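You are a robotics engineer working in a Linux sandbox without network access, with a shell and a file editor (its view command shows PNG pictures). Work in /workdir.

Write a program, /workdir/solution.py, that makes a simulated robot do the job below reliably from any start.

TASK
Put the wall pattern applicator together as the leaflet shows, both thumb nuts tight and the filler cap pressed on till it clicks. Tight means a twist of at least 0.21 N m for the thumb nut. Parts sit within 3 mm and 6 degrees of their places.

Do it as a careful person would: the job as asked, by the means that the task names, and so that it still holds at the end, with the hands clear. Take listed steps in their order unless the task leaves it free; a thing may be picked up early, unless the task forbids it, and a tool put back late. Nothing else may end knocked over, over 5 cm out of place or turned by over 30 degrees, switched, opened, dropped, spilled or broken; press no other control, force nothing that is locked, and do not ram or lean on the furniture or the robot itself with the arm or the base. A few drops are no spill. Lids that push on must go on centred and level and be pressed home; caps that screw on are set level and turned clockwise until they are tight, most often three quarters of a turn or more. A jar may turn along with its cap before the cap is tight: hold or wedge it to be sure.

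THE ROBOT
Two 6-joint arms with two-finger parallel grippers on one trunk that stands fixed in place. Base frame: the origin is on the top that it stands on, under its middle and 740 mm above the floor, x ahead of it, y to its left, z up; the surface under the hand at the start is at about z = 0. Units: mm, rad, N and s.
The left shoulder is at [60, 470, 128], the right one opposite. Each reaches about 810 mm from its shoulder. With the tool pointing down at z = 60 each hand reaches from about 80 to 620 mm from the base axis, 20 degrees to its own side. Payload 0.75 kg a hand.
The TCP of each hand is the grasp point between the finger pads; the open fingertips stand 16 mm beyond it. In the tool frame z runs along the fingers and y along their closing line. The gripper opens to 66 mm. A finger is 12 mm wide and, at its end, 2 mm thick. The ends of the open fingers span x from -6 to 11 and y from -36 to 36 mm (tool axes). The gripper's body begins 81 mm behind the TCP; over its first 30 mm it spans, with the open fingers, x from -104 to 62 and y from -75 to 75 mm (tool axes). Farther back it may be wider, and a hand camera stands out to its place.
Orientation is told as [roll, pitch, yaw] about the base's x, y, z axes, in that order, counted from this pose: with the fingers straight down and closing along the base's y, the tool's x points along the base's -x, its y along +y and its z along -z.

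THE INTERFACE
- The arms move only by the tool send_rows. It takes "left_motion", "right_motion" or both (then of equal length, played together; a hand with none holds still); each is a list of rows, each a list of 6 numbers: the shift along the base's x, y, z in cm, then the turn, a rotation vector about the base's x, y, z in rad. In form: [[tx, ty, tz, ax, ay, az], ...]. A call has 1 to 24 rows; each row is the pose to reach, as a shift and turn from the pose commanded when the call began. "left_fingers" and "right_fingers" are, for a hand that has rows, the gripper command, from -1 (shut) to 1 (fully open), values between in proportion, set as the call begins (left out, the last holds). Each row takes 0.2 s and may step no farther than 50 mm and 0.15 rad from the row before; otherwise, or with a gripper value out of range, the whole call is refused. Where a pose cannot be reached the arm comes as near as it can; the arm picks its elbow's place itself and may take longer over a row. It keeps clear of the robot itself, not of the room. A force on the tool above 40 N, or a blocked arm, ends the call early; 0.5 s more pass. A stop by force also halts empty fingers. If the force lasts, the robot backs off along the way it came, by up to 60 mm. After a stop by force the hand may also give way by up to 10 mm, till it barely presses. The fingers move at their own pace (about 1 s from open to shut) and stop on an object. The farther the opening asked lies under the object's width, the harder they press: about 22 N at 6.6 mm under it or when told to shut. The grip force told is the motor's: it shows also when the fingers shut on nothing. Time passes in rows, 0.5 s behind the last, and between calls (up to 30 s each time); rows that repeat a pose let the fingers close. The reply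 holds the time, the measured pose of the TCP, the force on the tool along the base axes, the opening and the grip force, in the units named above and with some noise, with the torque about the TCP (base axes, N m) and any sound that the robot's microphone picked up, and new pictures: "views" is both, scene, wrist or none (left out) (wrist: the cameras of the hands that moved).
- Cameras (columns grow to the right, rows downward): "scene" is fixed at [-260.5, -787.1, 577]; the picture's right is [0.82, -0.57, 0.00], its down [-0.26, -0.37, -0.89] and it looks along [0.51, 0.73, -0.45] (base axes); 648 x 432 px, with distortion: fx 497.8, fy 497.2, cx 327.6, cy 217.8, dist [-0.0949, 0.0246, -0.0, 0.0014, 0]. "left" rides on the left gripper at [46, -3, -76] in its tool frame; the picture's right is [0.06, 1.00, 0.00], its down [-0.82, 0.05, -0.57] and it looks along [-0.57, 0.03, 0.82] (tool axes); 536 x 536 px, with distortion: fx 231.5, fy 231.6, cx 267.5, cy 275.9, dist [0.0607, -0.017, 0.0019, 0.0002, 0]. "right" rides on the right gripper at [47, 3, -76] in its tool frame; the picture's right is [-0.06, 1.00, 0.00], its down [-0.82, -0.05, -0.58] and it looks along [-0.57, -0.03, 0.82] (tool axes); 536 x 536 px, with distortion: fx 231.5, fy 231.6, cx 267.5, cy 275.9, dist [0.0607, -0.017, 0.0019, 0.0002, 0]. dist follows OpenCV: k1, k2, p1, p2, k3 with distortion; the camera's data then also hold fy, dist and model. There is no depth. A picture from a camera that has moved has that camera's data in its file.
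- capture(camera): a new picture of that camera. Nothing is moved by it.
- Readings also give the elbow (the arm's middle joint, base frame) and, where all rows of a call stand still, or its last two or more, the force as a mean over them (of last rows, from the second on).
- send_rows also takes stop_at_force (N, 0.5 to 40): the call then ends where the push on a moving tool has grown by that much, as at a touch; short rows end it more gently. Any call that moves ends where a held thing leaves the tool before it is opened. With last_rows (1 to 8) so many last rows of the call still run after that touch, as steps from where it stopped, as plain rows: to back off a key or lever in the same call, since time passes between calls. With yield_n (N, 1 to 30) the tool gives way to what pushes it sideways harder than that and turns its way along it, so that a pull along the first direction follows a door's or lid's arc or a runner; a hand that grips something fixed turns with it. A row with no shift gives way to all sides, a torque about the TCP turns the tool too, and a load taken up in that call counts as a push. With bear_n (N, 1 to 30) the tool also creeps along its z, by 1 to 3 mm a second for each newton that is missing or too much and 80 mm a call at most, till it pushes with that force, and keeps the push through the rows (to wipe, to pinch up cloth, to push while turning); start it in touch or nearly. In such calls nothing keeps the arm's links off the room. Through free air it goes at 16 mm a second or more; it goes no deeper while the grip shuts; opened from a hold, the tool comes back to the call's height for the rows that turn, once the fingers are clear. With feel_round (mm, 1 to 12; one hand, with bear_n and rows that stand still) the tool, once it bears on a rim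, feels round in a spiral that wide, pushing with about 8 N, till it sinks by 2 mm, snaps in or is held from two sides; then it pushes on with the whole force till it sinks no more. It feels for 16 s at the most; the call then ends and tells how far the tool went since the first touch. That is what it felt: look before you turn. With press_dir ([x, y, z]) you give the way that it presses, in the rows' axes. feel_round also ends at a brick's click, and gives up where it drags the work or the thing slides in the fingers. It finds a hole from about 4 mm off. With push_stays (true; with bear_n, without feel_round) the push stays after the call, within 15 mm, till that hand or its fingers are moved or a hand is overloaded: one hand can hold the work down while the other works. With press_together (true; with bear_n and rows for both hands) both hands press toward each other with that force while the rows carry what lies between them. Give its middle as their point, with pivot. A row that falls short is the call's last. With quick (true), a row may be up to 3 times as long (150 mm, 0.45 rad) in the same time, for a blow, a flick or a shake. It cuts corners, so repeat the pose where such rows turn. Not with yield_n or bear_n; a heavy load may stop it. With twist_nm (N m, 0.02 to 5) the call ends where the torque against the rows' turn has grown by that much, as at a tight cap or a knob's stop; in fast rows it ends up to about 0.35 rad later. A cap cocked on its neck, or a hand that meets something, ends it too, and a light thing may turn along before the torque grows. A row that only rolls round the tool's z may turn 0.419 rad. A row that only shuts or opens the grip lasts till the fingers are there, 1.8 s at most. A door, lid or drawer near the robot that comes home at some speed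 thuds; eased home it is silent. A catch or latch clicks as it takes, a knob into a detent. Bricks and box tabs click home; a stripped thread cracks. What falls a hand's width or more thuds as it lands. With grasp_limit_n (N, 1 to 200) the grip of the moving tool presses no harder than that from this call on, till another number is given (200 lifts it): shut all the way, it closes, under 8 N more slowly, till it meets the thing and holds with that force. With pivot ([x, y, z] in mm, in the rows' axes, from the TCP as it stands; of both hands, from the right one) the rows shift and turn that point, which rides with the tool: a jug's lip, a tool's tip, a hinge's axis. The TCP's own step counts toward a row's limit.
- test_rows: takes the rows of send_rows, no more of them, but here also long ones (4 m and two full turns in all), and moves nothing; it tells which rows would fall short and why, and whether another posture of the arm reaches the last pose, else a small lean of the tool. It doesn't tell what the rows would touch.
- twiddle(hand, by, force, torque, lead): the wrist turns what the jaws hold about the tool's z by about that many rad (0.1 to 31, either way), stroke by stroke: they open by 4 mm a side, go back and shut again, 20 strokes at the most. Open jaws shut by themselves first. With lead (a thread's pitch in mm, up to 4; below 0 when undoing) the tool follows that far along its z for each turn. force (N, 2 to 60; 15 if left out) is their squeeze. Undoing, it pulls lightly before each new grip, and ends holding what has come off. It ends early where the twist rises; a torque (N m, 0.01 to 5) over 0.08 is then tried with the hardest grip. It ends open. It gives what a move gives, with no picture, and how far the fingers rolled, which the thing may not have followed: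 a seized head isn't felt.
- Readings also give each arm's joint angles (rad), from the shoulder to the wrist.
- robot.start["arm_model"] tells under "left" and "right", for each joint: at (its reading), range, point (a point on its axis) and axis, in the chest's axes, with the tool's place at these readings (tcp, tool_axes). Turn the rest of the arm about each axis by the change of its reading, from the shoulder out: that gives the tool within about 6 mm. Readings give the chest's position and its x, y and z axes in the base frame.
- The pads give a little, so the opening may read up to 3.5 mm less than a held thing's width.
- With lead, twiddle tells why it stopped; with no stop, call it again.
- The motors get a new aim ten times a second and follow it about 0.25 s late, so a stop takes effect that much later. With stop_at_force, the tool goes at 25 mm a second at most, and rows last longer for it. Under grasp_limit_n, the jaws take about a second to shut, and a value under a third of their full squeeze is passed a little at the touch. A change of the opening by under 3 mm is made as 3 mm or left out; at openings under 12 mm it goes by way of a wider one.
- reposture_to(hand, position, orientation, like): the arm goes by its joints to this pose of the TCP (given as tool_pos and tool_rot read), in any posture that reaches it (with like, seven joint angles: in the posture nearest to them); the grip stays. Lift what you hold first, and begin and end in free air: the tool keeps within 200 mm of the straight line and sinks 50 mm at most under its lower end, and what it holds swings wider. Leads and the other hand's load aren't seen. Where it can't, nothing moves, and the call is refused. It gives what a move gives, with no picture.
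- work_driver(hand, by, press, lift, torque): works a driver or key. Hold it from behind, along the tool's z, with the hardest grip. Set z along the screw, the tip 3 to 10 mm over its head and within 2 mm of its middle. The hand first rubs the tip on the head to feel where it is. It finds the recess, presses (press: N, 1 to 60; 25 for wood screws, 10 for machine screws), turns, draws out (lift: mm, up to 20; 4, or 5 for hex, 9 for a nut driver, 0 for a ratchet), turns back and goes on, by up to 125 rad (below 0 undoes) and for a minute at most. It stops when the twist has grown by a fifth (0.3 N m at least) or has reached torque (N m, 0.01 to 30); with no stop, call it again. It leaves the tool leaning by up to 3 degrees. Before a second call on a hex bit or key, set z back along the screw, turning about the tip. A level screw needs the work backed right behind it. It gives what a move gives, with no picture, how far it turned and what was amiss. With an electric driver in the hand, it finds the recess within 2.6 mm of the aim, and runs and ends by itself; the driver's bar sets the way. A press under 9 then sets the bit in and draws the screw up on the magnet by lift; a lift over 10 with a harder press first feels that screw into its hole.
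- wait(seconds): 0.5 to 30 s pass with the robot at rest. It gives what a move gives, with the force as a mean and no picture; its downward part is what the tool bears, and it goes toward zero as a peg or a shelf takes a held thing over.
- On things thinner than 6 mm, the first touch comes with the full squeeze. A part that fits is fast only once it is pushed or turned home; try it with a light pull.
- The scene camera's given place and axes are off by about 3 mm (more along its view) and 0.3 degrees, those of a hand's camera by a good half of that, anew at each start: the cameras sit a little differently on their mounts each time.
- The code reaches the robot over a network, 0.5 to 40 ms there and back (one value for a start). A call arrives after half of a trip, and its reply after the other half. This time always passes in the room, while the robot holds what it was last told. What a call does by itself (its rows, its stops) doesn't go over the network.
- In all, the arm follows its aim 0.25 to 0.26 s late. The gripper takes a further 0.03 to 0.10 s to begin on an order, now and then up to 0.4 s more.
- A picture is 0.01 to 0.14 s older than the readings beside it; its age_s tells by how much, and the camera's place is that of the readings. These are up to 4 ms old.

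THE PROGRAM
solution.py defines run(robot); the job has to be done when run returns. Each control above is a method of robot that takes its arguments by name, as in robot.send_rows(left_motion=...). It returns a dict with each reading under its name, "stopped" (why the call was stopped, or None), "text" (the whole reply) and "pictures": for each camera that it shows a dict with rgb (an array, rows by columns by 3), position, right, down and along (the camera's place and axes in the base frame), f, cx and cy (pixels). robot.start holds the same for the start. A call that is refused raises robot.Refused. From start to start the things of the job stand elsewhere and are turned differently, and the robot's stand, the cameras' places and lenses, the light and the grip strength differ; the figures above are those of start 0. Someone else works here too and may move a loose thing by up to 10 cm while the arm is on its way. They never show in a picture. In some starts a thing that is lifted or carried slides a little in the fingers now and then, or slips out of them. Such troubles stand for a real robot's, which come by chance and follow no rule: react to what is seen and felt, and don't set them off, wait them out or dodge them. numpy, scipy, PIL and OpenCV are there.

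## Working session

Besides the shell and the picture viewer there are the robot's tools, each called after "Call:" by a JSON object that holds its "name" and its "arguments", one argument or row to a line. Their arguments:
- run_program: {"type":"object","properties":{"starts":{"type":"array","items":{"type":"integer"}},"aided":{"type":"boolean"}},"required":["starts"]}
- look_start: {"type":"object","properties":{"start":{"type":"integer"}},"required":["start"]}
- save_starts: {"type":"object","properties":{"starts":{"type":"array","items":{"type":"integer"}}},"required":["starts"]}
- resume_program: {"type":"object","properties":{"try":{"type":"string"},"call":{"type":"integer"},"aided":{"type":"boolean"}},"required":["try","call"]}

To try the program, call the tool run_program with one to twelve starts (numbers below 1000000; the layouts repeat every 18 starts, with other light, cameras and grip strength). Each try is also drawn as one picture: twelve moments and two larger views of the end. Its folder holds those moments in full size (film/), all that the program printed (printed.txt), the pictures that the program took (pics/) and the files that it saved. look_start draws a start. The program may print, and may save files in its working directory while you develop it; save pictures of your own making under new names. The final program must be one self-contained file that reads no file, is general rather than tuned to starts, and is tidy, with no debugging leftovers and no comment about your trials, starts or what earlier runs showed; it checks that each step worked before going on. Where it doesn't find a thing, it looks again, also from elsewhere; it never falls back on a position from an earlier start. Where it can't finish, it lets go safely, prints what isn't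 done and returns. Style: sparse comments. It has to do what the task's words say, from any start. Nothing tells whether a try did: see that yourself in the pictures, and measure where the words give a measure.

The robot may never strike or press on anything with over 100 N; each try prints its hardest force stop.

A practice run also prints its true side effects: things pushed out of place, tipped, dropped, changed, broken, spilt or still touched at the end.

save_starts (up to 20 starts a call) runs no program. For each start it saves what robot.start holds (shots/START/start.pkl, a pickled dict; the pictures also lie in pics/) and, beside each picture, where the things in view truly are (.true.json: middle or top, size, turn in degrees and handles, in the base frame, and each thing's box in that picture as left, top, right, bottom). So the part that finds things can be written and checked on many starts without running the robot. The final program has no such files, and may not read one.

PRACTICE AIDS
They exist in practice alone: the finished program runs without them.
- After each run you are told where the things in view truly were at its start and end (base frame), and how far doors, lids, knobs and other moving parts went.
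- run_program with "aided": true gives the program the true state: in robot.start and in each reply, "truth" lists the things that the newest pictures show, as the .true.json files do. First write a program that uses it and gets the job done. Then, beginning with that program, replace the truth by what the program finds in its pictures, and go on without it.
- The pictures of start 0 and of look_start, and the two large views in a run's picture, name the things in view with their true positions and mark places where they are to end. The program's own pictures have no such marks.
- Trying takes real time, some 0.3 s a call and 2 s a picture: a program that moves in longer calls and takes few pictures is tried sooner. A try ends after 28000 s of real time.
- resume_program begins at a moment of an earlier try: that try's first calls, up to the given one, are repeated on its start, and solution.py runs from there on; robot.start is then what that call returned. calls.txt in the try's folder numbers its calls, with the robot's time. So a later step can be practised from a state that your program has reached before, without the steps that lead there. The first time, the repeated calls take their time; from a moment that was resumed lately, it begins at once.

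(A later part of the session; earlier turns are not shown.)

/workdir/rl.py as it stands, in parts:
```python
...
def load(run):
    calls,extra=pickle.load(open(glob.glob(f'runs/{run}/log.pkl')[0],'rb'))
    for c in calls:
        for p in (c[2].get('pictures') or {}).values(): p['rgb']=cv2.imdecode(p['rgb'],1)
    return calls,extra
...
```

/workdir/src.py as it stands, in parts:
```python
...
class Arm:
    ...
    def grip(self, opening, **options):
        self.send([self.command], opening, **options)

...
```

```bash
cd /workdir && cat p/2_view.py p/3_parts.py
```

```text
# ---------------------------------------------------------------- shapes

def hull(corners):
    """A convex solid as rows (normal, offset); inside, every row is negative."""
    planes = ConvexHull(corners).equations
    return planes[np.unique(planes.round(4), axis=0, return_index=True)[1]]


def cuboid(low, high):
    return np.c_[np.r_[np.eye(3), -np.eye(3)], np.r_[-np.maximum(low, high), np.minimum(low, high)]]


def moved(solids, M):
    back = inv(M)
    return [solid @ back for solid in solids]


def hidden(solids, eye, points, grow):
    """Which points lie behind or inside the solids, grown by so many mm, seen from the eye."""
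    mask = np.zeros(len(points), bool)
    rays = points - eye
    for solid in solids:
        slope = rays @ solid[:, :3].T + 1e-12
        t = (grow - solid[:, 3] - solid[:, :3] @ eye) / slope
        mask |= np.where(slope < 0, t, 0).max(1) < np.where(slope < 0, 1, t).min(1).clip(None, 1)
    return mask


def clearance(solids, points):
    return min(((points @ solid[:, :3].T + solid[:, 3]).max(1).min(initial=np.inf) for solid in solids), default=np.inf)


class Shape:
    """Edges to look for in pictures, with solids and surface points to keep clear of."""

    def __init__(self, spacing):
        self.spacing = spacing
        self.points, self.tangents, self.cloud = (np.zeros((0, 3)) for _ in range(3))
        self.solids, self.bulks, self.barrels = [], [], []

    def edges(self, points, tangents):
        self.points = np.r_[self.points, points]
        self.tangents = np.r_[self.tangents, np.broadcast_to(tangents, points.shape)]

    def line(self, a, b, spacing=None):
        a, b = np.array(a, float), np.array(b, float)
        length = norm(b - a)
        n = max(1, round(length / (spacing or self.spacing)))
        end = min(0.25, 0.8 / length)
        self.edges(a + (end + (1 - 2 * end) * (np.arange(n)[:, None] + 0.5) / n) * (b - a), (b - a) / length)

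    def outline(self, corners, spacing=None):
        for a, b in zip(corners, corners[1:] + corners[:1]):
            self.line(a, b, spacing)

    def rectangle(self, x0, x1, y0, y1, z, spacing=None):
        self.outline([(x0, y0, z), (x1, y0, z), (x1, y1, z), (x0, y1, z)], spacing)

    def circle(self, centre, radius, n, axis=2):
        a = np.arange(n) * 2 * math.pi / n
        plane = np.roll(np.eye(3), -axis - 1, 0)[:2]
        self.edges(centre + radius * np.c_[np.cos(a), np.sin(a)] @ plane, np.c_[-np.sin(a), np.cos(a)] @ plane)

    def box(self, low, high, drawn=False, grain=5):
        self.solids.append(cuboid(low, high))
        self.bulks.append(np.array(list(itertools.product(*zip(low, high))), float))
        steps = [np.linspace(a, b, math.ceil(abs(b - a) / grain) + 1) for a, b in zip(low, high)]
        grid = np.stack(np.meshgrid(*steps), -1).reshape(-1, 3)
        self.cloud = np.r_[self.cloud, grid[((grid == low) | (grid == high)).any(1)]]
        if drawn:
            for z in low[2], high[2]:
                self.rectangle(low[0], high[0], low[1], high[1], z)
            for x, y in itertools.product((low[0], high[0]), (low[1], high[1])):
                self.line((x, y, low[2]), (x, y, high[2]), 2)

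    def barrel(self, foot, radius, length, n=0, axis=2):
        axes, foot = np.roll(np.eye(3), -axis - 1, 0), np.array(foot, float)
        sides = 8 if radius < 5 else 20
        a = np.arange(sides) * 2 * math.pi / sides
        ring = np.c_[np.cos(a), np.sin(a)] @ axes[:2]
        normals = np.r_[ring, [axes[2], -axes[2]]]
        self.solids.append(np.c_[normals, -normals @ foot - np.r_[[radius * math.cos(a[1] / 2)] * sides, length, 0]])
        along = np.linspace(0, length, math.ceil(length / 5) + 1)[:, None, None] * axes[2]
        self.bulks.append((foot + radius * ring + along[[0, -1]]).reshape(-1, 3))
        self.cloud = np.r_[self.cloud, (foot + radius * ring + along).reshape(-1, 3), [foot, foot + length * axes[2]]]
        if n:
            self.barrels.append((foot, axes[2], radius, length * np.linspace(0.15, 0.85, n)[:, None]))

    @cached_property
    def middle(self):
        return (self.cloud.min(0) + self.cloud.max(0)) / 2

    @cached_property
    def radius(self):
        return norm(self.cloud - self.middle, axis=1).max()

    def seen_from(self, eye):
        """Edge points and tangents that the shape itself does not hide."""
        points, tangents = [self.points], [self.tangents]
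        for foot, axis, radius, heights in self.barrels:
            out = eye - foot - axis * ((eye - foot) @ axis)
            k = min(radius / norm(out), 1)
            out = out / norm(out)
            across = np.cross(axis, out) * math.sqrt(1 - k * k)
            for side in -1, 1:
                points.append(foot + radius * (k * out + side * across) + heights * axis)
                tangents.append(np.broadcast_to(axis, points[-1].shape))
        points, tangents = np.concatenate(points), np.concatenate(tangents)
        shown = ~hidden(self.solids, eye, points, -0.15)
        return points[shown], tangents[shown]


FINGER = np.array([(-1.4, 0, 16.6), (8.4, 0, 16.6), (8.4, 1.9, 16.6), (-1.4, 1.9, 16.6), (16.7, 20.3, -25),
                   (-16, 20.3, -25), (-27, 3, -55), (24, 3, -55), (24, 30, -60), (-27, 30, -60)])
FINGER_SOLID = hull(FINGER)
PALM = [((-35, -75, -112), (25, 75, -75)), ((-105, -23, -128), (-35, 23, -80)),
        ((25, -12, -100), (53, 12, -52)), ((-40, -40, -235), (62, 40, -100))]
PALM_SOLIDS = [cuboid(*box) for box in PALM]
PALM_CORNERS = np.array([corner for box in PALM for corner in itertools.product(*zip(*box))], float)


def finger_solids(width):
    solid = FINGER_SOLID @ shift(y=-width / 2)
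    return [solid, solid * [1, -1, 1, 1]]


def finger_corners(width):
    corners = FINGER + width / 2 * Y
    return [corners, corners * [1, -1, 1]]


def finger_shape(width):
    shape = Shape(1.5)
    for s in -1, 1:
        y = s * width / 2
        shape.line((8.42, y + s * 1.88, 16.6), (16.65, y + s * 20.32, -25))
        shape.line((-1.4, y - s * 0.08, 16.6), (-23.56, y + s * 6.02, -45))
        shape.line((-1.4, y - s * 0.08, 16.6), (8.42, y - s * 0.08, 16.6), 1)
    return shape


# ---------------------------------------------------------------- pictures

HUES = {"red": (345, 26, 0.45), "orange": (11, 17, 0.35), "wood": (28, 16, 0.25), "yellow": (38.5, 22, 0.25),
        "green": (95, 70, 0.15), "blue": (205, 35, 0.45)}  # first hue, span, least saturation
TINTS = {name: k for k, name in enumerate(["bare", "pale", *HUES])}


def camera_pose(picture):
    u, _, v = np.linalg.svd(np.array([picture["right"], picture["down"], picture["along"]]).T)
    M = shift(*picture["position"])
    M[:3, :3] = u @ v
    return M


class View:
    """A picture from a wrist camera."""

    def __init__(self, arm, picture):
        self.arm, self.q, self.width = arm, arm.q.copy(), arm.width
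        self.rgb = picture["rgb"]
        self.size = self.rgb.shape[0]
        self.lens = np.array([[picture["f"], 0, picture["cx"]], [0, picture["fy"], picture["cy"]], [0, 0, 1]])
        self.dist = np.array(picture["dist"], float)
        self.image = cv2.GaussianBlur(self.rgb.astype(np.float32), (0, 0), 0.6)
        self.update()

    def update(self):
        self.tool = self.arm.tool(self.q)
        self.pose = self.tool @ self.arm.mount
        self.eye, self.back = self.pose[:3, 3], inv(self.pose)

    def pixels(self, points):
        points = apply(self.back, points)
        k1, k2, p1, p2 = self.dist[:4]
        x, y = (np.clip(points[..., i] / np.maximum(points[..., 2], 1e-3), -1.6, 1.6) for i in (0, 1))
        r = x * x + y * y
        k = 1 + r * (k1 + k2 * r)
        u = x * k + 2 * p1 * x * y + p2 * (r + 2 * x * x)
        v = y * k + p1 * (r + 2 * y * y) + 2 * p2 * x * y
        return np.stack([u, v], -1) * self.lens.diagonal()[:2] + self.lens[:2, 2]

    def ground(self, pixels, z):
        """Where the pixels' rays meet the level z."""
        flat = cv2.undistortPoints(np.array(pixels, float).reshape(-1, 1, 2), self.lens, self.dist)[:, 0]
        rays = np.c_[flat, np.ones(len(flat))] @ self.pose[:3, :3].T
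        return self.eye + rays * ((z - self.eye[2]) / np.minimum(rays[:, 2], -1e-3))[:, None]

    @cached_property
    def free(self):
        """Pixels that the fingers leave free."""
        mask = np.ones((self.size, self.size), np.uint8)
        t = np.linspace(0, 1, 7)[:, None, None, None]
        for corners in finger_corners(self.width):
            chords = (t * corners[:, None] + (1 - t) * corners).reshape(-1, 3)
            cv2.fillConvexPoly(mask, cv2.convexHull(self.pixels(apply(self.tool, chords)).astype(np.int32)), 0)
        mask[[0, -1]] = mask[:, [0, -1]] = mask[int(0.8 * self.size):] = 0
        return cv2.erode(mask, np.ones((7, 7))) > 0

    def sample(self, layer, pixels):
        at = (pixels + 0.5).astype(int).clip(0, self.size - 1)
        return layer[at[..., 1], at[..., 0]]

    def shows(self, points):
        return self.sample(self.free, self.pixels(points))

    @cached_property
    def contrast(self):
        """How well an edge of each of eight directions fits at each pixel."""
        image = cv2.GaussianBlur(self.image, (0, 0), 0.8)
        gx, gy = cv2.Sobel(image, -1, 1, 0) / 8, cv2.Sobel(image, -1, 0, 1) / 8
        xx, xy, yy = (gx * gx).sum(2), (gx * gy).sum(2), (gy * gy).sum(2)
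        slopes = [np.sqrt(np.abs(xx * c * c + 2 * xy * c * s + yy * s * s))
                  for c, s in ((math.cos(a), math.sin(a)) for a in np.arange(8) * math.pi / 8)]
        total = np.sqrt(xx + yy) + 8
        return np.array([100 * (slopes[k] - slopes[k - 4]) / total * self.free for k in range(8)], np.int8)

    @cached_property
    def tints(self):
        """A layer for each of TINTS that marks the pixels of that tint."""
        top, bottom = self.image.max(2), self.image.min(2)
        bare = (top - bottom < 0.25 * top) & (top > 60) & (top < 230) & self.free
        table = np.median(self.image[bare if bare.sum() > 2000 else self.free], 0) + 1
        for spread in (161, 161), (61, 61):
            ratio = self.image / table
            top, bottom = ratio.max(2), ratio.min(2)
            bare = ((top - bottom < 0.12 * top) & (top > 0.7) & (top < 1.17) & self.free).astype(np.float32)[..., None]
            table = (cv2.blur(self.image * bare, spread) + 0.01 * table) / (cv2.blur(bare, spread)[..., None] + 0.01)
        hue, saturation, value = cv2.split(cv2.cvtColor((self.image / table).astype(np.float32), cv2.COLOR_RGB2HSV))
        grey = (saturation < 0.22) & (value > 0.55)
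        pale = grey & (value + 2.5 * saturation * (abs(hue - 50) < 25) > 1.17)
        hues = [(saturation > least) & (value > 0.3) & ((hue - low) % 360 < span) for low, span, least in HUES.values()]
        return np.dstack([grey & ~pale, pale, *hues])


# ---------------------------------------------------------------- fitting shapes to pictures

def trace(view, shape, M, blinds=None):
    """The shape's visible edge points with their pixels and the edges' normals there."""
    points, tangents = shape.seen_from(apply(inv(M), view.eye))
    world = apply(M, points)
    pixels = view.pixels(world)
    keep = (pixels > 4).all(1) & (pixels < view.size - 5).all(1)
    if blinds is not None:
        keep &= ~hidden(moved(finger_solids(view.width), view.tool), view.eye, world, 1.3)
        keep &= ~hidden(blinds, view.eye, world, 0.8)
    along = view.pixels(world[keep] + 0.1 * tangents[keep] @ M[:3, :3].T) - pixels[keep]
    along /= norm(along, axis=1, keepdims=True) + 1e-12
    return points[keep], pixels[keep], along[:, ::-1] * [-1, 1]


def match(view, pixels, normals, reach):
    """Offset along each normal to the likeliest edge within reach, and a weight for it."""
    steps = np.arange(-reach - 1.5, reach + 1.6, 0.5)
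    line = pixels[:, None] + normals[:, None] * steps[:, None]
    aside = (normals[:, ::-1] * [-1, 1])[:, None]
    profile = sum(cv2.remap(view.image, (line + k * aside).astype(np.float32), None, cv2.INTER_CUBIC,
                            borderMode=cv2.BORDER_REPLICATE) for k in (-1, 0, 1)) / 3
    slope = norm(profile[:, 2:] - profile[:, :-2], axis=2)
    before, here, after = slope[:, :-2], slope[:, 1:-1], slope[:, 2:]
    merit = ((here >= after) & (here > before)) * np.minimum(here, 25) * np.exp(-1.4 * (steps[2:-2] / reach) ** 2)
    best = np.arange(len(pixels)), merit.argmax(1)
    a, b, c = before[best], here[best], after[best]
    offset = steps[2:-2][best[1]] + 0.25 * (a - c) / np.minimum(a - 2 * b + c, -1e-6)
    return offset, ((merit[best] > 0) & (b > 4.5)) * np.minimum(b / 20, 1)


Fit = namedtuple("Fit", "pose score count information")


def fit(shape, M, views, doubt, reaches=(4, 3, 2, 1.5), blinds=(), axes=None):
    """Refines the pose M; doubt is how far off it may be along and about the given axes."""
    axes = placed(np.eye(4), M[:3, 3]) if axes is None else axes
    local = inv(axes) @ M
    prior = np.diag(1 / np.array(doubt, float) ** 2)
    d, information, good, count = np.zeros(6), prior, 0, 0
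    for reach in (*reaches, reaches[-1]):
        M = axes @ exp(d) @ local
        slopes, offsets, weights = [], [], []
        for view in views:
            points, pixels, normals = trace(view, shape, M, blinds)
            if len(points):
                world = apply(M, points)
                push = np.stack([((view.pixels(world + 0.01 * e) - pixels) * normals).sum(1) * 100
                                 for e in axes[:3, :3].T], 1)
                slopes.append(np.c_[push, np.cross(apply(exp(d) @ local, points) - d[:3], push)])
                for store, value in zip((offsets, weights), match(view, pixels, normals, reach)):
                    store.append(value)
        if not slopes:
            return Fit(M, 0, 0, prior)
        J, offset, weight = np.concatenate(slopes), np.concatenate(offsets), np.concatenate(weights)
        step = np.zeros(6)
        for scale in 0.6, 0.4, 0.25, 0.25:
            w = weight ** 2 / (1 + ((offset - J @ step) / (scale * reach)) ** 2)
            information = J.T @ (J * w[:, None]) + prior
            step = np.linalg.solve(information, J.T @ (w * offset) - prior @ d)
        d = d + step
        good, count = ((np.abs(offset - J @ step) < 0.7) & (weight > 0)).sum(), len(offset)
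    return Fit(axes @ exp(d) @ local, good / count, count, information)


def search(shape, guesses, views, reach, step, best=3, slack=0):
    """Slides each guess over the table and returns the poses whose edges fit best; views may differ by slack steps."""
    span = np.arange(-reach, reach + 0.01, step)
    moves = np.stack(np.meshgrid(span, span), -1).reshape(-1, 2)
    found = []
    for M in guesses:
        total, count = np.zeros(len(moves)), 10
        for view in views:
            points, pixels, normals = trace(view, shape, M)
            pick = np.flatnonzero(view.sample(view.free, pixels))
            pick = pick[::1 + len(pick) // 120]
            world, pixels = apply(M, points[pick]), pixels[pick]
            way = np.round(np.arctan2(normals[pick, 1], normals[pick, 0]) * 8 / math.pi).astype(int) % 8
            drift = np.stack([view.pixels(world + e) - pixels for e in (X, Y)], 1)
            at = (pixels[:, None] + moves @ drift + 0.5).astype(int).clip(0, view.size - 1)
            merit = view.contrast[way[:, None], at[..., 1], at[..., 0]].sum(0).astype(np.float32)
            near = cv2.dilate(merit.reshape(len(span), -1), np.ones((2 * slack + 1,) * 2)).ravel()
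            total += 0.8 * near + 0.2 * merit
            count += len(pick)
        found.append((total.max() / count, shift(*moves[total.argmax()]) @ M))
    return [M for _, M in sorted(found, key=lambda f: -f[0])[:best]]


def best_fit(shape, guesses, views, doubt, **options):
    return max((fit(shape, M, views, doubt, **options) for M in guesses),
               key=lambda f: f.score * f.count / (f.count + 10))


# ---------------------------------------------------------------- the kit

TOP = 56  # the frame's top above the table
RAIL = 107  # pockets and studs lie this far to each side
STUD, PIN, SLOT, NECK = -26, 26, 86, (120, -50)


def frame_shape():
    shape = Shape(4)
    for s in -1, 1:
        shape.box((-88, s * 96, 0), (140, s * 118, TOP))
        shape.line((-88, s * 118, TOP), (140, s * 118, TOP))
        shape.line((-88, s * 96, TOP), (83, s * 96, TOP))
        shape.line((-88, s * 96, TOP), (-88, s * 118, TOP))
        for x in -88, 140:
            shape.line((x, s * 118, 28), (x, s * 118, TOP))
        for x in -52, 0, 52:
            shape.rectangle(x - 10.4, x + 10.4, s * RAIL - 7.4, s * RAIL + 7.4, TOP, 2)
        for x in SLOT - 2, SLOT + 2:
            shape.line((x, s * 96, TOP), (x, s * RAIL, TOP), 2)
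        shape.line((SLOT - 2, s * RAIL, TOP), (SLOT + 2, s * RAIL, TOP), 2)
        shape.barrel((STUD, s * RAIL, TOP), 3, 34)
        shape.barrel((PIN, s * RAIL, TOP), 3, 28)
    shape.box((96, -96, 0), (140, 96, TOP))
    shape.line((96, -96, TOP), (96, 96, TOP))
    shape.line((140, -118, TOP), (140, 118, TOP))
    shape.box((-88, -96, 0), (-83, 96, 42))
    for x in -88, -83:
        shape.line((x, -96, 42), (x, 96, 42))
    shape.barrel((*NECK, TOP), 10, 8, 3)
    for radius in 10, 6.5:
        shape.circle((*NECK, TOP + 8), radius, 24)
    shape.barrel((140, 0, 40), 15, 94, axis=0)
    return shape


def block_shape():
    shape = Shape(1.6)
    half = [(10, 0), (10, 26), (7.3, 26), (4.3, 22), (4.3, 12.5)]
    profile = half + [(-x, z) for x, z in half[::-1]]
    for y in -7, 7:
        shape.outline([(x, y, z) for x, z in profile])
    for x, z in profile:
        if z != 22:
            shape.line((x, -7, z), (x, 7, z))
    shape.box((-10, -7, 0), (10, 7, 12.5))
    for s in -1, 1:
        shape.box((s * 10, -7, 0), (s * 4.3, 7, 22))
        shape.box((s * 10, -7, 0), (s * 7.3, 7, 26))
    return shape


def roller_shape():
    shape = Shape(4)
    shape.barrel((0, -74.5, 0), 25, 149, 20, axis=1)
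    for s in -1, 1:
        shape.circle((0, s * 74.5, 0), 25, 40, axis=1)
        shape.barrel((0, s * 84.75 - 10.25, 0), 9.7, 20.5, 8, axis=1)
        shape.circle((0, s * 95, 0), 9.7, 20, axis=1)
        shape.barrel((0, s * 105.5 - 10.5, 0), 4, 21, 6, axis=1)
    return shape


def wiper_shape():
    shape = Shape(5)
    shape.box((-1.5, -106, 0), (1.5, 106, 33), drawn=True)
    shape.box((-6, -69, 33), (6, 69, 45), drawn=True)
    return shape


def stand_shape():
    shape = Shape(4)
    shape.box((-118, -14, 0), (118, 14, 20), drawn=True)
    return shape


def bar_shape():
    shape = Shape(3)
    shape.box((-68, -10, 0), (68, 10, 10), drawn=True)
    for x, z in itertools.product((STUD, PIN), (0, 10)):
        shape.circle((x, 0, z), 3.5, 16)
    return shape


def nut_shape():
    shape = Shape(2)
    shape.barrel((0, 0, 6), 14.1, 10, 4)
    shape.barrel((0, 0, 0), 7, 6)
    for z, radius, n in (6, 14.1, 30), (16, 14.1, 30), (16, 3, 14), (0, 3, 14), (0, 7, 20):
        shape.circle((0, 0, z), radius, n)
    return shape


def cap_shape():
    shape = Shape(2)
    shape.barrel((0, 0, 0), 13.8, 15, 5)
    shape.barrel((0, 0, 0), 12.8, 16)
    for z, radius in (0, 10.3), (0, 13.8), (15.6, 13.2):
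        shape.circle((0, 0, z), radius, 30)
    return shape


FRAME = frame_shape()
```

```bash
cd /workdir && cat p/4_calib.py p/5_plan.py p/6_find.py
```

```text
# ---------------------------------------------------------------- calibration

def heading(arm, point):
    x, y, _ = point - shoulder(arm.side)
    return math.atan2(y, x)


def outward(azimuth, tilt=0.0, lean=0.0, spin=0.0):
    """Tool orientation that points down, tilted away along the azimuth."""
    return turn(azimuth * Z) @ turn(-tilt * Y) @ turn(lean * X) @ turn(spin * Z) @ DOWN


def around_shoulder(arm, azimuth, radius, z, tilt=0):
    a = SIDE[arm.side] * azimuth * DEG
    x, y, _ = shoulder(arm.side)
    return placed(outward(a, tilt * DEG), (x + radius * math.cos(a), y + radius * math.sin(a), z))


def viewpoint(arm, point, distance, tilt=0, lean=0, spin=0):
    """Joints that show the point above the fingertips, tilting farther as the reach needs it."""
    for more in range(0, 65, 5):
        R = outward(heading(arm, point), (tilt + more) * DEG, lean * DEG, spin * DEG)
        q = arm.solve(placed(R, point - R[:3, :3] @ (arm.mount[:3, 3] + distance * np.array([-0.15, 0, 0.99]))))
        if q is not None and q[2] > 0.65:
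            return q
    return None


def find_mount(arm, views):
    """Finds how the camera sits on the hand from the fingers' outline."""
    blend = copy.copy(views[0])
    blend.image = np.mean([view.image for view in views], 0)
    found = fit(finger_shape(blend.width), blend.tool, [blend], [2, 2, 2, 0.002, 0.002, 0.002],
                (12, 10, 8, 5, 3, 2), None, blend.pose)
    if found.score > 0.5:
        arm.mount = inv(found.pose) @ blend.pose


def frame_outline(views):
    """Rough middle and turn (but for quarter turns) of the green frame."""
    x, y = np.meshgrid(np.arange(0, 800, 4.0), np.arange(-600, 600, 4.0))
    grid = np.stack([x, y, np.full_like(x, TOP - 10)], -1)
    votes, seen = 0, 0
    for view in views:
        pixels = view.pixels(grid)
        green = view.tints[..., TINTS["green"]] & view.free
        votes, seen = votes + view.sample(green, pixels), seen + view.sample(view.free, pixels)
    mask = cv2.morphologyEx((votes > 0.45 * seen).astype(np.uint8), cv2.MORPH_OPEN, np.ones((7, 7)))
    n, labels, stats, _ = cv2.connectedComponentsWithStats(mask)
    if n < 2 or stats[1:, 4].max() < 1200:
        return None
    middle, _, angle = cv2.minAreaRect(grid[labels == 1 + stats[1:, 4].argmax()][:, :2].astype(np.float32))
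    return shift(*middle) @ turn(angle * DEG * Z)


def sight_frame(view, guesses, wide):
    """Fits the frame in one picture and keeps the result to calibrate that arm."""
    if wide:
        tips = [(0, 0, 0), (0.05, 0, 0), (-0.05, 0, 0), (0, 0.05, 0), (0, -0.05, 0)]
        eye = shift(*view.eye)
        guesses = [eye @ turn(tip) @ inv(eye) @ M @ turn(a * Z)
                   for M in guesses for tip in tips for a in np.arange(-0.09, 0.1, 0.03)]
        guesses = [placed(M, (*view.ground(view.pixels(M[:3, 3]), 0)[0, :2], 0)) for M in guesses]
    guesses = search(FRAME, guesses, [view], 44 if wide else 14, 2, 4 if wide else 1)
    M = best_fit(FRAME, guesses, [view], [15] * 3 + [0.06] * 3, reaches=(8, 6, 4, 3, 2)).pose
    found = fit(FRAME, M, [view], [15] * 3 + [0.06] * 3, (2, 1.5), axes=M)
    if found.score < 0.65 or found.count < 150:
        return None
    lever = inv(found.pose) @ view.pose
    carry = np.block([[np.eye(3), np.cross(np.eye(3), lever[:3, 3])], [np.zeros((3, 3)), np.eye(3)]])
    spread = np.linalg.inv(found.information) + carry @ np.diag([0.25 ** 2] * 3 + [6e-4 ** 2] * 3) @ carry.T
    view.arm.sightings.append((view.q, lever, np.linalg.cholesky(np.linalg.inv(spread)).T))
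    return found.pose


def calibrate(arms, frame):
    """Fits each arm's errors and the frame's pose to all sightings; returns that pose."""
    doubt = np.r_[[0.05] * 6, [4] * 3, [0.6] * 3, [0.003] * 3]

    def pose(x):
        return shift(*x[:2]) @ turn(x[2] * Z)

    def misfit(x):
        out = []
        for arm, fix in zip(arms, x[3:].reshape(2, -1)):
            out.append(fix / doubt)
            for q, lever, weight in arm.sightings:
                out.append(weight @ log(lever @ inv(arm.tool(q, fix) @ arm.mount) @ pose(x)))
        return np.concatenate(out)

    start = np.r_[frame[:2, 3], math.atan2(frame[1, 0], frame[0, 0]), arms[0].fix, arms[1].fix]
    x = least_squares(misfit, start, loss="soft_l1", f_scale=3, x_scale=np.r_[5, 5, 0.02, doubt, doubt],
                      ftol=1e-3, max_nfev=15).x
    arms[0].fix, arms[1].fix = x[3:].reshape(2, -1)
    return pose(x)


# ---------------------------------------------------------------- parts and ways to hold them

Hold = namedtuple("Hold", "pose width cost")
Patch = namedtuple("Patch", "tint length width level")
HALVES = [np.eye(4), turn(math.pi * Z)]
ROUND = [turn(a * DEG * Z) for a in range(0, 360, 30)]
UPRIGHT = (-54, -47, *range(-40, 41, 10), 47, 54)
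AROUND, DIAMETERS = range(-180, 180, 10), range(0, 180, 15)


def holds(centre, width, spins, reach, tilts=UPRIGHT, leans=(0,), ahead=2.0, cost=0.0):
    """Tool poses in a part's axes; the fingertips pass the centre by reach."""
    return [Hold(shift(*centre) @ turn(lean * DEG * Y) @ turn((spin + flip) * DEG * Z) @ DOWN @ turn(tilt * DEG * Y)
                 @ shift(-ahead, 0, reach - 16.6), width, cost)
            for lean in leans for spin in spins for flip in (0, 180) for tilt in tilts]


class Kind:
    """A sort of thing: how it looks from above, how it can lie, how it is held to go in and otherwise."""

    def __init__(self, name, shape, patch, turns=((0, 0, 0),), lifts=(0,), twins=HALVES, grips=(), others=(),
                 entry=0, loose=1):
        self.name, self.shape, self.patch, self.lifts, self.twins = name, shape, patch, lifts, twins
        self.grips, self.holds = list(grips), [*grips, *others]
        self.entry, self.loose = entry, loose  # it enters its seat so far and is let go so far above it
        self.long = patch.length > patch.width
        extent = np.ptp(shape.cloud, axis=0)
        self.lengthwise = turn((extent[1] > 2 * extent[0]) * math.pi / 2 * Z)
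        self.rests = [self.settled(turn(np.multiply(angles, DEG)) @ self.lengthwise) for angles in turns]
        self.steady = [rest for rest, angles in zip(self.rests, turns) if sum(angles) % 90 == 0]

    def settled(self, M):
        """The pose of this orientation that rests on the table at the origin."""
        return shift(*-apply(M, self.shape.middle)[:2], -apply(M, self.shape.cloud)[:, 2].min()) @ M

    @cached_property
    def stances(self):
        """The poses to try at a patch of its tint."""
        poses = []
        for rest, yaw in itertools.product(self.rests, (-2, 0, 2, 178, 180, 182) if self.long else range(0, 360, 10)):
            M = turn(yaw * DEG * Z) @ rest
            if all(apart(M @ twin, other)[1] > 0.01 for twin in self.twins for other in poses):
                poses.append(M)
        return poses


def roller(name, tint):
    return Kind(name, roller_shape(), Patch(tint, 149, 48, 35), lifts=(15, 0), entry=14, loose=2,
                grips=holds((0, 0, 0), 50, [90], 3, leans=(-27, -20, 0, 20, 27)))


BLOCK = Kind("bearing block", block_shape(), Patch("pale", 20, 20, 14),
             [(0, 0, 0), (90, 0, 0), (0, 90, 0), (180, 0, 0)], entry=12, loose=3, grips=holds((0, 0, 13), 14, [0], 3),
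             others=holds((0, 0, 10), 14, [0], 3, AROUND, cost=1) + holds((0, 0, 12), 20, [90], 2, AROUND, cost=1.5))
SPONGE, PATTERN, SCOOP = map(roller, ("sponge roller", "pattern roller", "scoop roller"), ("yellow", "red", "blue"))
WIPER = Kind("wiper", wiper_shape(), Patch("pale", 212, 33, 5), [(0, 0, 0), (82, 0, 0), (180, 0, 0)], entry=15.5,
             grips=[hold for y in (0, -25, 25) for hold in holds((0, y, 39), 12, [90], 5, cost=abs(y) / 40)],
             others=[hold for y in (-35, 35) for s in (-1, 1)
                     for hold in holds((-1.5 * s, y, 22.5), 45.5, [90], 0, [0], [82 * s], cost=1)])
BAR = Kind("keeper bar", bar_shape(), Patch("pale", 136, 20, 10), [(0, 0, 0), (25, 0, 0), (90, 0, 0)], (0, 8), entry=20,
           grips=holds((0, 0, 7), 20, [0], 5) + holds((0, 0, 7), 20, [0], 2, cost=1.5))
NUT = Kind("thumb nut", nut_shape(), Patch("yellow", 28, 28, 14), [(0, 0, 0), (40, 0, 0), (90, 0, 0), (180, 0, 0)],
           twins=ROUND, entry=10, grips=holds((0, 0, 10), 28, DIAMETERS, 6, [0], ahead=0),
           others=holds((0, 0, 10), 28, DIAMETERS, 5) + holds((0, 0, 9), 28, DIAMETERS, 2, AROUND, cost=1.5))
CAP = Kind("filler cap", cap_shape(), Patch("orange", 28, 28, 14), [(0, 0, 0), (90, 0, 0), (180, 0, 0)],
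           twins=ROUND, entry=8, loose=2, grips=holds((0, 0, 10), 28, DIAMETERS, 5),
           others=holds((0, 0, 8), 28, DIAMETERS, 2, AROUND, cost=1.5))
STAND = Kind("wiper stand", stand_shape(), Patch("wood", 236, 28, 14))


class Part:
    def __init__(self, kind, pose=None):
        self.kind, self.shape, self.pose = kind, kind.shape, pose
        self.known, self.seated = pose is not None, False

    @property
    def middle(self):
        return apply(self.pose, self.shape.middle)

    def meets(self, other):
        points = apply(inv(other.pose) @ self.pose, np.r_[self.shape.cloud, [self.shape.middle]])
        return norm(self.middle - other.middle) < 14 or clearance(other.shape.solids, points) < -4.5


def surroundings():
    """The leaflet that leans beyond the frame's handle, and the jig, in the frame's axes."""
    shape = Shape(1)
    for k in range(9):
        shape.box((215 + 22 * k, 22, 0), (237 + 22 * k, 458, 30 * k + 35), grain=20)
    shape.box((-100, -130, 0), (152, 130, 24), grain=8)
    return shape


def trunk():
    shape = Shape(1)
    shape.barrel((0, 0, 0), 52, 40)
    shape.barrel((0, 0, 0), 28, 400)
    return shape


def hand():
    shape = Shape(1)
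    for box in *PALM, ((-16, -45, -25), (17, 45, 17)), ((-27, -55, -75), (25, 55, -25)):
        shape.box(*box, grain=12)
    return shape


SURROUNDINGS, TRUNK, OTHER_HAND = surroundings(), trunk(), hand()
FINGER_POINTS = np.array([FINGER[a] + t * (FINGER[b] - FINGER[a]) for t in np.linspace(0, 1, 9)
                          for a, b in ((0, 1), (2, 3), (2, 4), (3, 5), (0, 6), (1, 7))])


def room(tool, opening, things, table=True):
    """The hand's least distance from the things and the table."""
    fingers = FINGER_POINTS + opening / 2 * Y
    points = apply(tool, np.r_[fingers, fingers * [1, -1, 1]])
    least = min(points[:, 2].min(), apply(tool, PALM_CORNERS)[:, 2].min()) if table else np.inf
    solids, wrist = finger_solids(opening) + PALM_SOLIDS, apply(tool, -100 * Z)
    for shape, M in things:
        if norm(apply(M, shape.middle) - wrist) < shape.radius + 175:
            cloud = apply(inv(tool) @ M, shape.cloud)
            cloud = cloud[(np.abs(cloud[:, :2]) < 125).all(1) & (cloud[:, 2] < 36)]
            if len(cloud):
                least = min(least, clearance(solids, cloud), clearance(shape.solids, apply(inv(M), points)))
    return least


def passable(tool, opening, things, least):
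    return all(room(shift(*distance * way_out(tool)) @ tool, opening, things) > least for distance in (0, 12, 30))


def strain(arm, tool):
    """How awkward it is for the arm to work at this pose; None where it cannot."""
    low = arm.solve(tool, -0.04)
    if low is None or arm.solve(shift(z=30) @ tool, -0.02) is None:
        return None
    margin = np.minimum(low - LOW, HIGH - low)
    return ((0.12 / (margin + 0.05)).clip(0.25).sum() - 1.5 + (low[5] / 2.5) ** 2 + max(0, 1.0 - low[2]) * 2
            + 3.5 * (1 + tool[2, 2]))


# ---------------------------------------------------------------- finding things

CELL = 3


class Overview:
    """The tints that some views show, as seen from straight above."""

    def __init__(self, views, centre=(360, 0), reach=(390, 640)):
        self.views, self.levels = views, {}
        spans = (np.arange(c - r, c + r, CELL) for c, r in zip(centre, reach))
        self.cells = np.stack(np.meshgrid(*spans, indexing="ij"), -1)

    def layer(self, tint, z):
        if z not in self.levels:
            grid = np.dstack([self.cells, np.full(self.cells.shape[:2], z)])
            total, weights = 0, 1e-9
            for view in self.views:
                pixels = view.pixels(grid)
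                tints = view.sample(view.tints, pixels)
                weight = view.sample(view.free, pixels) * (300 / norm(grid - view.eye, axis=-1)) ** 4
                weight *= 1 - 0.9 * tints[..., TINTS["green"]]
                total, weights = total + tints * weight[..., None], weights + weight
            self.levels[z] = (total / weights[..., None]).astype(np.float32)
        return self.levels[z][..., TINTS[tint]]

    def covered(self, things, z, margin=0):
        """The cells where the things reach above the level z."""
        mask = np.zeros(self.cells.shape[:2], np.uint8)
        for shape, M in things:
            for corners in shape.bulks:
                corners = apply(M, corners)
                if corners[:, 2].max() > z:
                    cells = np.round((corners[:, :2] - self.cells[0, 0]) / CELL).astype(np.int32)
                    cv2.fillConvexPoly(mask, cv2.convexHull(cells[:, ::-1].copy()), 1)
        return cv2.dilate(mask, np.ones((2 * margin + 1,) * 2)) > 0

    def peaks(self, patch, lift, count, things):
        """Poses where the tint stands out in the patch's outline, off the things, with how well it does."""
        z = patch.level + lift
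        layer, bare = self.layer(patch.tint, z), self.layer("bare", z)
        span = np.arange(-(patch.length // 2 // CELL) - 4, patch.length // 2 // CELL + 5) * CELL
        x, y = np.meshgrid(span, span, indexing="ij")
        yaws = np.arange(0, 180, 3) * DEG if patch.length > patch.width else [0]
        merits = []
        for a in yaws:
            along, across = x * math.cos(a) + y * math.sin(a), y * math.cos(a) - x * math.sin(a)
            out = np.maximum(abs(along) - patch.length / 2, abs(across) - patch.width / 2)
            out = out if len(yaws) > 1 else np.hypot(x, y) - patch.width / 2
            inner, ring = out < -1, (out > 3) & (out < 10)
            merits.append(cv2.filter2D(layer, -1, inner / inner.sum() - ring / ring.sum())
                          * cv2.filter2D(0.5 + 0.5 * bare, -1, ring / ring.sum()))
        merit, yaw = np.max(merits, 0) * ~self.covered(things, lift + 9), np.argmax(merits, 0)
        tops = np.argwhere((merit >= cv2.dilate(merit, np.ones((9, 9)))) & (merit > 0.05))
        tops = sorted(map(tuple, tops), key=lambda top: -merit[top])[:count]
        return [(merit[top], shift(*self.cells[top], lift) @ turn(yaws[yaw[top]] * Z)) for top in tops]

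    def clutter(self, things):
        """Whatever else stands on the table, as clouds of points."""
        clouds = []
        for z, top in (5, 8), (14, 18), (35, 38), (50, 60):
            mask = ((self.layer("bare", z) < 0.25) & ~self.covered(things, 0, 3 + z // 3)).astype(np.uint8)
            mask = cv2.morphologyEx(mask, cv2.MORPH_OPEN, np.ones((3, 3)))
            inside = cv2.erode(mask, np.ones((3, 3)))
            inside[::4, ::4] = 0
            clouds += [(*cell, top) for cell in self.cells[mask > inside]]
        clouds, shapes = np.array(clouds, float).reshape(-1, 3), []
        for tile in np.unique(clouds[:, :2] // 150, axis=0):
            shapes.append(Shape(1))
            shapes[-1].cloud = clouds[(clouds[:, :2] // 150 == tile).all(1)]
        return shapes


def evidence(found):
    """How strongly a fit speaks for its pose; parts mostly stand upright."""
    return (found.score - 0.4) * math.sqrt(found.count) * (1.15 if found.pose[2, 2] > 0.95 else 1)


def recognise(kind, guesses, views, blinds):
    """The guess that fits best in the nearest views, and how well; the views need not quite agree."""
    middle = apply(guesses[0], kind.shape.middle)
    outline = apply(guesses[0], kind.shape.cloud[::7])

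    def worth(view):
        return (view.shows(outline) & ~hidden(blinds, view.eye, outline, 0)).mean() ** 3 / norm(view.eye - middle)

    views = [view for view in sorted(views, key=worth)[-3:] if worth(view) > 1e-4]
    if not views:
        return 0, guesses[0]
    upright = [M for M in guesses if M[2, 2] > 0.95]
    trials = [[fit(kind.shape, search(kind.shape, [M], [view], 3, 1)[0], [view], [2, 2, 0.3, 0.01, 0.01, 0.08],
                   (2, 1.5), blinds, shift(*apply(M, kind.shape.middle))) for view in views]
              for some in (upright, [M for M in guesses if M[2, 2] <= 0.95])
              for M in search(kind.shape, some, views, 15 if kind.long else 9, 1.5, 2, slack=2)]
    fits = max(trials, key=lambda fits: sum(map(evidence, fits)))
    return np.mean([found.score * found.count / (found.count + 5) for found in fits]), fits[-1].pose


def candidates(kind, count, overview, lifts, things, blinds):
    """Poses in which the overview may show things of that kind, each with its merit."""
    found = []
    for lift in lifts:
        for merit, M in overview.peaks(kind.patch, lift, 3 * count + 3, things):
            score, pose = recognise(kind, [M @ stance for stance in kind.stances], overview.views, blinds)
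            found.append((score + 0.25 * merit - 0.05 * (lift not in kind.lifts), pose))
    return found


def measure(part, views, blinds):
    """The part's pose from close by, whichever way it lies."""
    kind, shape, middle = part.kind, part.shape, part.middle
    x, y, _ = (part.pose @ inv(kind.lengthwise))[:3, 0]
    foot = shift(*middle[:2], apply(part.pose, shape.cloud)[:, 2].min()) @ turn(math.atan2(y, x) * Z)
    swings = (-0.03, 0, 0.03) if kind.long else (-0.12, 0, 0.12)
    near = [shift(*middle + z * Z) @ turn(a * Z) @ shift(*-middle) @ part.pose for a in swings for z in range(-8, 9, 4)]
    far = [shift(z=z) @ foot @ stance for stance in kind.stances for z in (-3, 3)]

    def fitted(M, tilt, reaches=(4, 3, 2, 1.5)):
        return fit(shape, M, views, [4, 4, 4, tilt, tilt, 0.2], reaches, blinds, shift(*apply(M, shape.middle)))

    guesses = search(shape, near, views, 14, 1) + search(shape, far, views, 14, 1, 4)
    best = max((fitted(M, 0.005) for M in guesses), key=evidence)
    pivot = shift(*apply(best.pose, shape.middle)) @ placed(foot, (0, 0, 0))
    tips = [(0, 0), (0.2, 0), (-0.2, 0)] + [(0, k * (0.05 if kind.long else 0.2)) for k in (-1, 1)]
    tipped = [pivot @ turn((*tip, 0)) @ inv(pivot) @ best.pose for tip in tips]
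    tipped = max((fitted(M, 0.2, (7, 5, 3, 2, 1.5)) for M in tipped), key=evidence)
    if evidence(tipped) > 1.12 * evidence(best):
        best = tipped
    return best._replace(pose=min((best.pose @ twin for twin in kind.twins), key=lambda M: apart(M, part.pose)[1]))
```

```bash
cd /workdir && cat dev0.py dev1.py sub.py lg.py tx.py mock.py
```

```text
import pickle, traceback
np.set_printoptions(precision=2, suppress=True, linewidth=170)
class Tap:
    """records every call"""
    def __init__(s, robot):
        s.r = robot; s.start = robot.start; s.Refused = robot.Refused; s.calls = [('start', {}, s.strip(robot.start))]
    def strip(s, d):
        d = dict(d)
        if d.get('pictures'): d['pictures'] = {k: {**v, 'rgb': cv2.imencode('.png', v['rgb'])[1]} for k, v in d['pictures'].items()}
        return d
    def __getattr__(s, name):
        def f(**kw):
            r = getattr(s.r, name)(**kw); s.calls.append((name, kw, s.strip(r)))
            if (r.get('t') or 0) > LIMIT[0]: raise RuntimeError('dev time limit')
            return r
        return f
LIMIT = [1700]; LOG = []; TAP = [None]; TXT = []; SNAPS = {}
def trace_log(tag, *a):
    n = len(TAP[0].calls) - 1 if TAP[0] else 0
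    if len(a) > 2 and isinstance(a[1], View):
        part, v, f = a[:3]
        LOG.append((n, tag, part.kind.name if part else 'frame', v.arm.side, v.tool, v.pose, v.width, f.pose))
        a = (part.kind.name if part else '', 'score %.2f/%d' % (f.score, f.count), *[x * [1, 1, 1, 57.3, 57.3, 57.3] for x in a[3:]])
    TXT.append(' '.join([str(n), tag] + [('%.2f' % x if isinstance(x, float) else str(x)) for x in a]))
KINDS = {'bearing block': BLOCK, 'keeper bar': BAR, 'paint wiper': WIPER, 'thumb nut': NUT, 'filler cap': CAP, 'pattern roller': PATTERN, 'sponge roller': SPONGE, 'scoop roller': SCOOP}
def say(arm): return [l for l in arm.text.split('\n') if not l.startswith(('left_', 'right_', 'chest', 'left j', 'right j', 't:'))]
def truth_near(point):
    T = [c[2]['truth'] for c in TAP[0].calls if 'truth' in c[2]][-32:] if TAP[0] else []
    for some in T[::-1]:
        t = min(some, key=lambda t: norm(np.array(t['centre']) - point), default=None)
        if t and norm(np.array(t['centre']) - point) < 25: return '%s %s yaw %s tilt %s' % (t['name'], t['centre'], t['yaw'], t['tilt'])
def snapshot(job):
    return dict(frame=job.frame.tolist(), parts=[(None if p.pose is None else p.pose.tolist(), p.known, p.seated) for p in job.parts],
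                arms=[dict(fix=a.fix.tolist(), mount=a.mount.tolist(), command=a.command.tolist(), parked=a.parked) for a in job.arms],
                clutter=[c.cloud.astype(int).tolist() for c in job.clutter])
def restore(robot, S):
    job = Job.__new__(Job); job.frame = np.array(S['frame']); job.arms = []; job.letdowns = []; job.snags = []; job.goal = (None, None); job.clutter = []
    job.parts = [Part(kind) for kind, _ in STEPS] + [Part(STAND)]
    for p, (M, known, seated) in zip(job.parts, S['parts']): p.pose, p.known, p.seated = None if M is None else np.array(M), known, seated
    for c in S['clutter']:
        if c: job.clutter.append(Shape(1)); job.clutter[-1].cloud = np.array(c, float)
    for side, A in zip(SIDE, S['arms']):
        a = Arm.__new__(Arm); a.robot, a.side = robot, side; a.read(robot.start); a.checks = 2; a.sightings = []; a.load = a.hold = a.held = None
        a.fix, a.mount, a.command, a.parked = np.array(A['fix']), np.array(A['mount']), np.array(A['command']), A['parked']; job.arms.append(a)
    return job
_mount = Job.mount
def mount(job, kind, seat):
    C = TAP[0].calls; n = max(k for k, c in enumerate(C) if c[0] not in ('capture', 'test_rows')); step = next(k for k, s in enumerate(STEPS) if s[1] is seat)
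    SNAPS[step] = dict(snapshot(job), call=n, step=step); trace_log('STEP', step, kind.name, 't', C[n][2]['t'])
    return _mount(job, kind, seat)
Job.mount = mount
def logged(main):
    def run(robot):
        robot = TAP[0] = Tap(robot)
        try: main(robot)
        except Exception: trace_log('CRASH', traceback.format_exc())
        finally: open('log.txt', 'w').write('\n'.join(TXT) + '\n'); pickle.dump((robot.calls, (LOG, SNAPS)), open('log.pkl', 'wb'))
    return run
run = logged(run)
def main(robot):
    job = Job(robot); job.prepare()
    for kind, seat in STEPS:
        try: job.mount(kind, seat)
        except Trouble as e: print('FAILED', kind.name, e); trace_log('FAILED', kind.name, e); job.empty_hands()
    for arm in job.arms: job.park(arm)
run = logged(main)
def sub(f,old,new):
    s=open(f).read();assert s.count(old)==1,(s.count(old),old);open(f,'w').write(s.replace(old,new))
"""python3 lg.py run step [maxlines] [grep-out]"""
import sys,re
L=open(f'runs/{sys.argv[1]}/log.txt').read().split('\n');on=False;out=[]
for l in L:
    w=l.split()
    if len(w)>2 and w[1]=='STEP': on=w[2] in sys.argv[2].split(',')
    if on and not(len(sys.argv)>4 and len(w)>1 and w[1] in sys.argv[4].split(',')): out.append(re.sub(r'\[ ','[',re.sub(r' +',' ',l)).replace('; the commanded pose is now the measured one','')[:170])
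print('\n'.join(out[:int(sys.argv[3]) if len(sys.argv)>3 else 60]))
from rl import *
import sys
calls,_=pickle.load(open(f'runs/{sys.argv[1]}/log.pkl','rb'))
for n in map(int,sys.argv[2:]):
    c=calls[n];print(n,{k:(v if 'motion' not in k else len(v)) for k,v in c[1].items()},[l for l in c[2]['text'].split('\n') if not l.startswith(('left_','right_','chest','t:'))],[(c[2][s+'_tool_pos'],c[2][s+'_joint angles']) for s in ('left','right') if s+'_motion' in c[1]])
"""ideal robot: python3 mock.py <layout start> [-v]"""
from rp import *
import sys,glob
class Mock:
    class Refused(Exception): pass
    def __init__(s,last):
        s.start=dict(last);s.r=dict(last);s.calls=[('start',{},s.r)];s.rows=0;s.worst={};s.r['stopped']=None;s.r['t']=0;s.tag=''
    def bind(s,job): s.job=job;s.cmd={a.side:a.command.copy() for a in job.arms};s.nut=0
    def send_rows(s,**kw):
        side='left' if 'left_motion' in kw else 'right';rows=kw[side+'_motion'];arm=[a for a in s.job.arms if a.side==side][0]
        assert 1<=len(rows)<=24,len(rows)
        r=s.r=dict(s.r);r['text']='';r['stopped']=None;c0=prev=s.cmd[side];q=arm.q
        for row in rows:
            M=placed(turn(row[3:])@c0,c0[:3,3]+10*np.array(row[:3]));d,a=apart(prev,M)
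            pure=d<1e-6 and norm(log(inv(prev)@M)[3:5])<1e-2
            if d>50 or a>(.419 if pure else .15): raise s.Refused('row too long %.1f %.3f'%(d,a))
            prev=M;aim=inverse(side,M)
            if aim is None: r['text']='out of reach';prev=forward(side,q+sag(q));break
            aim[5]+=2*math.pi*round((q[5]-aim[5])/2/math.pi)
            e=aim-q-sag(q);q=q+np.sign(e)*np.maximum(abs(e)-friction(q),0)
            things=[t for t in s.job.things(arm.load,s.part)]+[(OTHER_HAND,o.tool()) for o in s.job.arms if o is not arm]
            if s.check:
                g=room(arm.tool(q),r[side+'_gripper_width'],things);k=s.tag
                if g<s.worst.get(k,(1,))[0]: s.worst[k]=(round(g,1),side,arm.tool(q)[:3,3].round(),sys._getframe(4).f_code.co_name,sys._getframe(5).f_code.co_name)
        if 'twist_nm' in kw:
            s.nut+=1
            if s.nut%3==0: r['stopped']='the torque grew'
        s.cmd[side]=prev if not r['stopped'] else forward(side,q+sag(q));s.rows+=len(rows);r['t']+=.2*len(rows)+.5
        M=forward(side,q);r[side+'_tool_pos']=M[:3,3];r[side+'_tool_rot']=Rotation.from_matrix((M@inv(DOWN))[:3,:3]).as_euler('xyz');r[side+'_joint angles']=np.insert(q,2,0)
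        if side+'_fingers' in kw:
            w=(kw[side+'_fingers']+1)*33
            if w==0 and sys._getframe(2).f_code.co_name=='grip': w=s.width-1
            r[side+'_gripper_width']=w
        s.calls.append(('send_rows',kw,r));return r
class FV:
    def __init__(s,arm): s.tool=arm.tool()
Arm.look=lambda arm:FV(arm)
src.measure=lambda part,views,blinds:Fit(part.pose,1,100,None)
src.best_fit=lambda shape,guesses,*a,**k:Fit(guesses[len(guesses)//2],1,100,None)
Job.see_load=lambda *a:None
Job.see_frame=lambda job,v:job.frame
def check(job,arm,part,seat): part.pose=job.frame@seat
Job.check=check
Job.tighten=lambda *a:True
_ph=Job.press_home;Job.press_home=lambda *a:_ph(*a) or True
_pick=Job.pick
def pick(job,arm,part,hold,way=None): arm.robot.width=hold.width;arm.robot.part=part;return _pick(job,arm,part,hold,way)
Job.pick=pick
def seek(job,part): raise SystemExit('seek')
Job.seek=seek
def setup(n,check=True):
    S,last=pickle.load(open(glob.glob(f'v/stock_*{n}.pkl')[0],'rb'));r=Mock(last);job=restore(r,S);r.bind(job);src.TAP[0]=r;r.part=None;r.check=check;src.TXT.clear();return r,job
if __name__=='__main__':
    n=sys.argv[1];r,job=setup(n);t0=time.time();out=[]
    for k,(kind,seat) in enumerate(STEPS):
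        r.tag=k;m=len(src.TXT);t=time.time()
        try: job.mount(kind,seat)
        except Trouble as e: out.append(f'\n  FAIL {k} {kind.name} {e}');continue
        L=src.TXT[m:];P=[l.split() for l in L if ' plan ' in l]
        out.append('%d:%s%s'%(k,''.join(('L' if 'left' in p else 'R') if 'True' in p else ('l' if 'left' in p else 'r') for p in P),'(%ds)'%(time.time()-t) if time.time()-t>8 else ''))
        out+=['\n  '+l+'\n' for l in L if 'TROUBLE' in l][:2]
    print(n,'sim %ds cpu %ds'%(r.r['t'],time.time()-t0),*out,{k:v for k,v in r.worst.items() if v[0]<0 and v[3]!='put_down' and k!=14})
    if '-v' in sys.argv: print('\n'.join(l for l in src.TXT if ' plan ' in l or 'STEP' in l or 'TROU' in l))
```

```bash
cd /workdir
ls runs/025_start0; cat > mp.py <<'E'
import pickle,re,numpy as np,sys
from src import *
out=pickle.load(open('runs/025_start1/map.pkl','rb'))
print(len(out)); print(out[0][1][:900]); print(out[2][1][:900]);print(out[3][1][:900])
E
python3 mp.py 2>&1 | tail -40
```

```text
calls.txt
film
film.png
log.pkl
log.txt
pics
printed.txt
solution.py
72
right hand would fall short: row 17, 18, 19, 20, 21, 22, 23, 24 (row 17: the arm would meet the robot's body; short by 10.0 mm and 0.0 rad; no clear posture reaches the last pose from here)
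right hand would fall short: row 16, 17, 18, 19, 20, 21, 22, 23, 24 (row 16: the arm would meet the robot's body; short by 5.0 mm and 0.0 rad; no clear posture reaches the last pose from here)
right hand would fall short: row 20, 21, 22, 23, 24 (row 20: the arm would meet the robot's body; short by 11.0 mm and 0.0 rad; no clear posture reaches the last pose from here)
```

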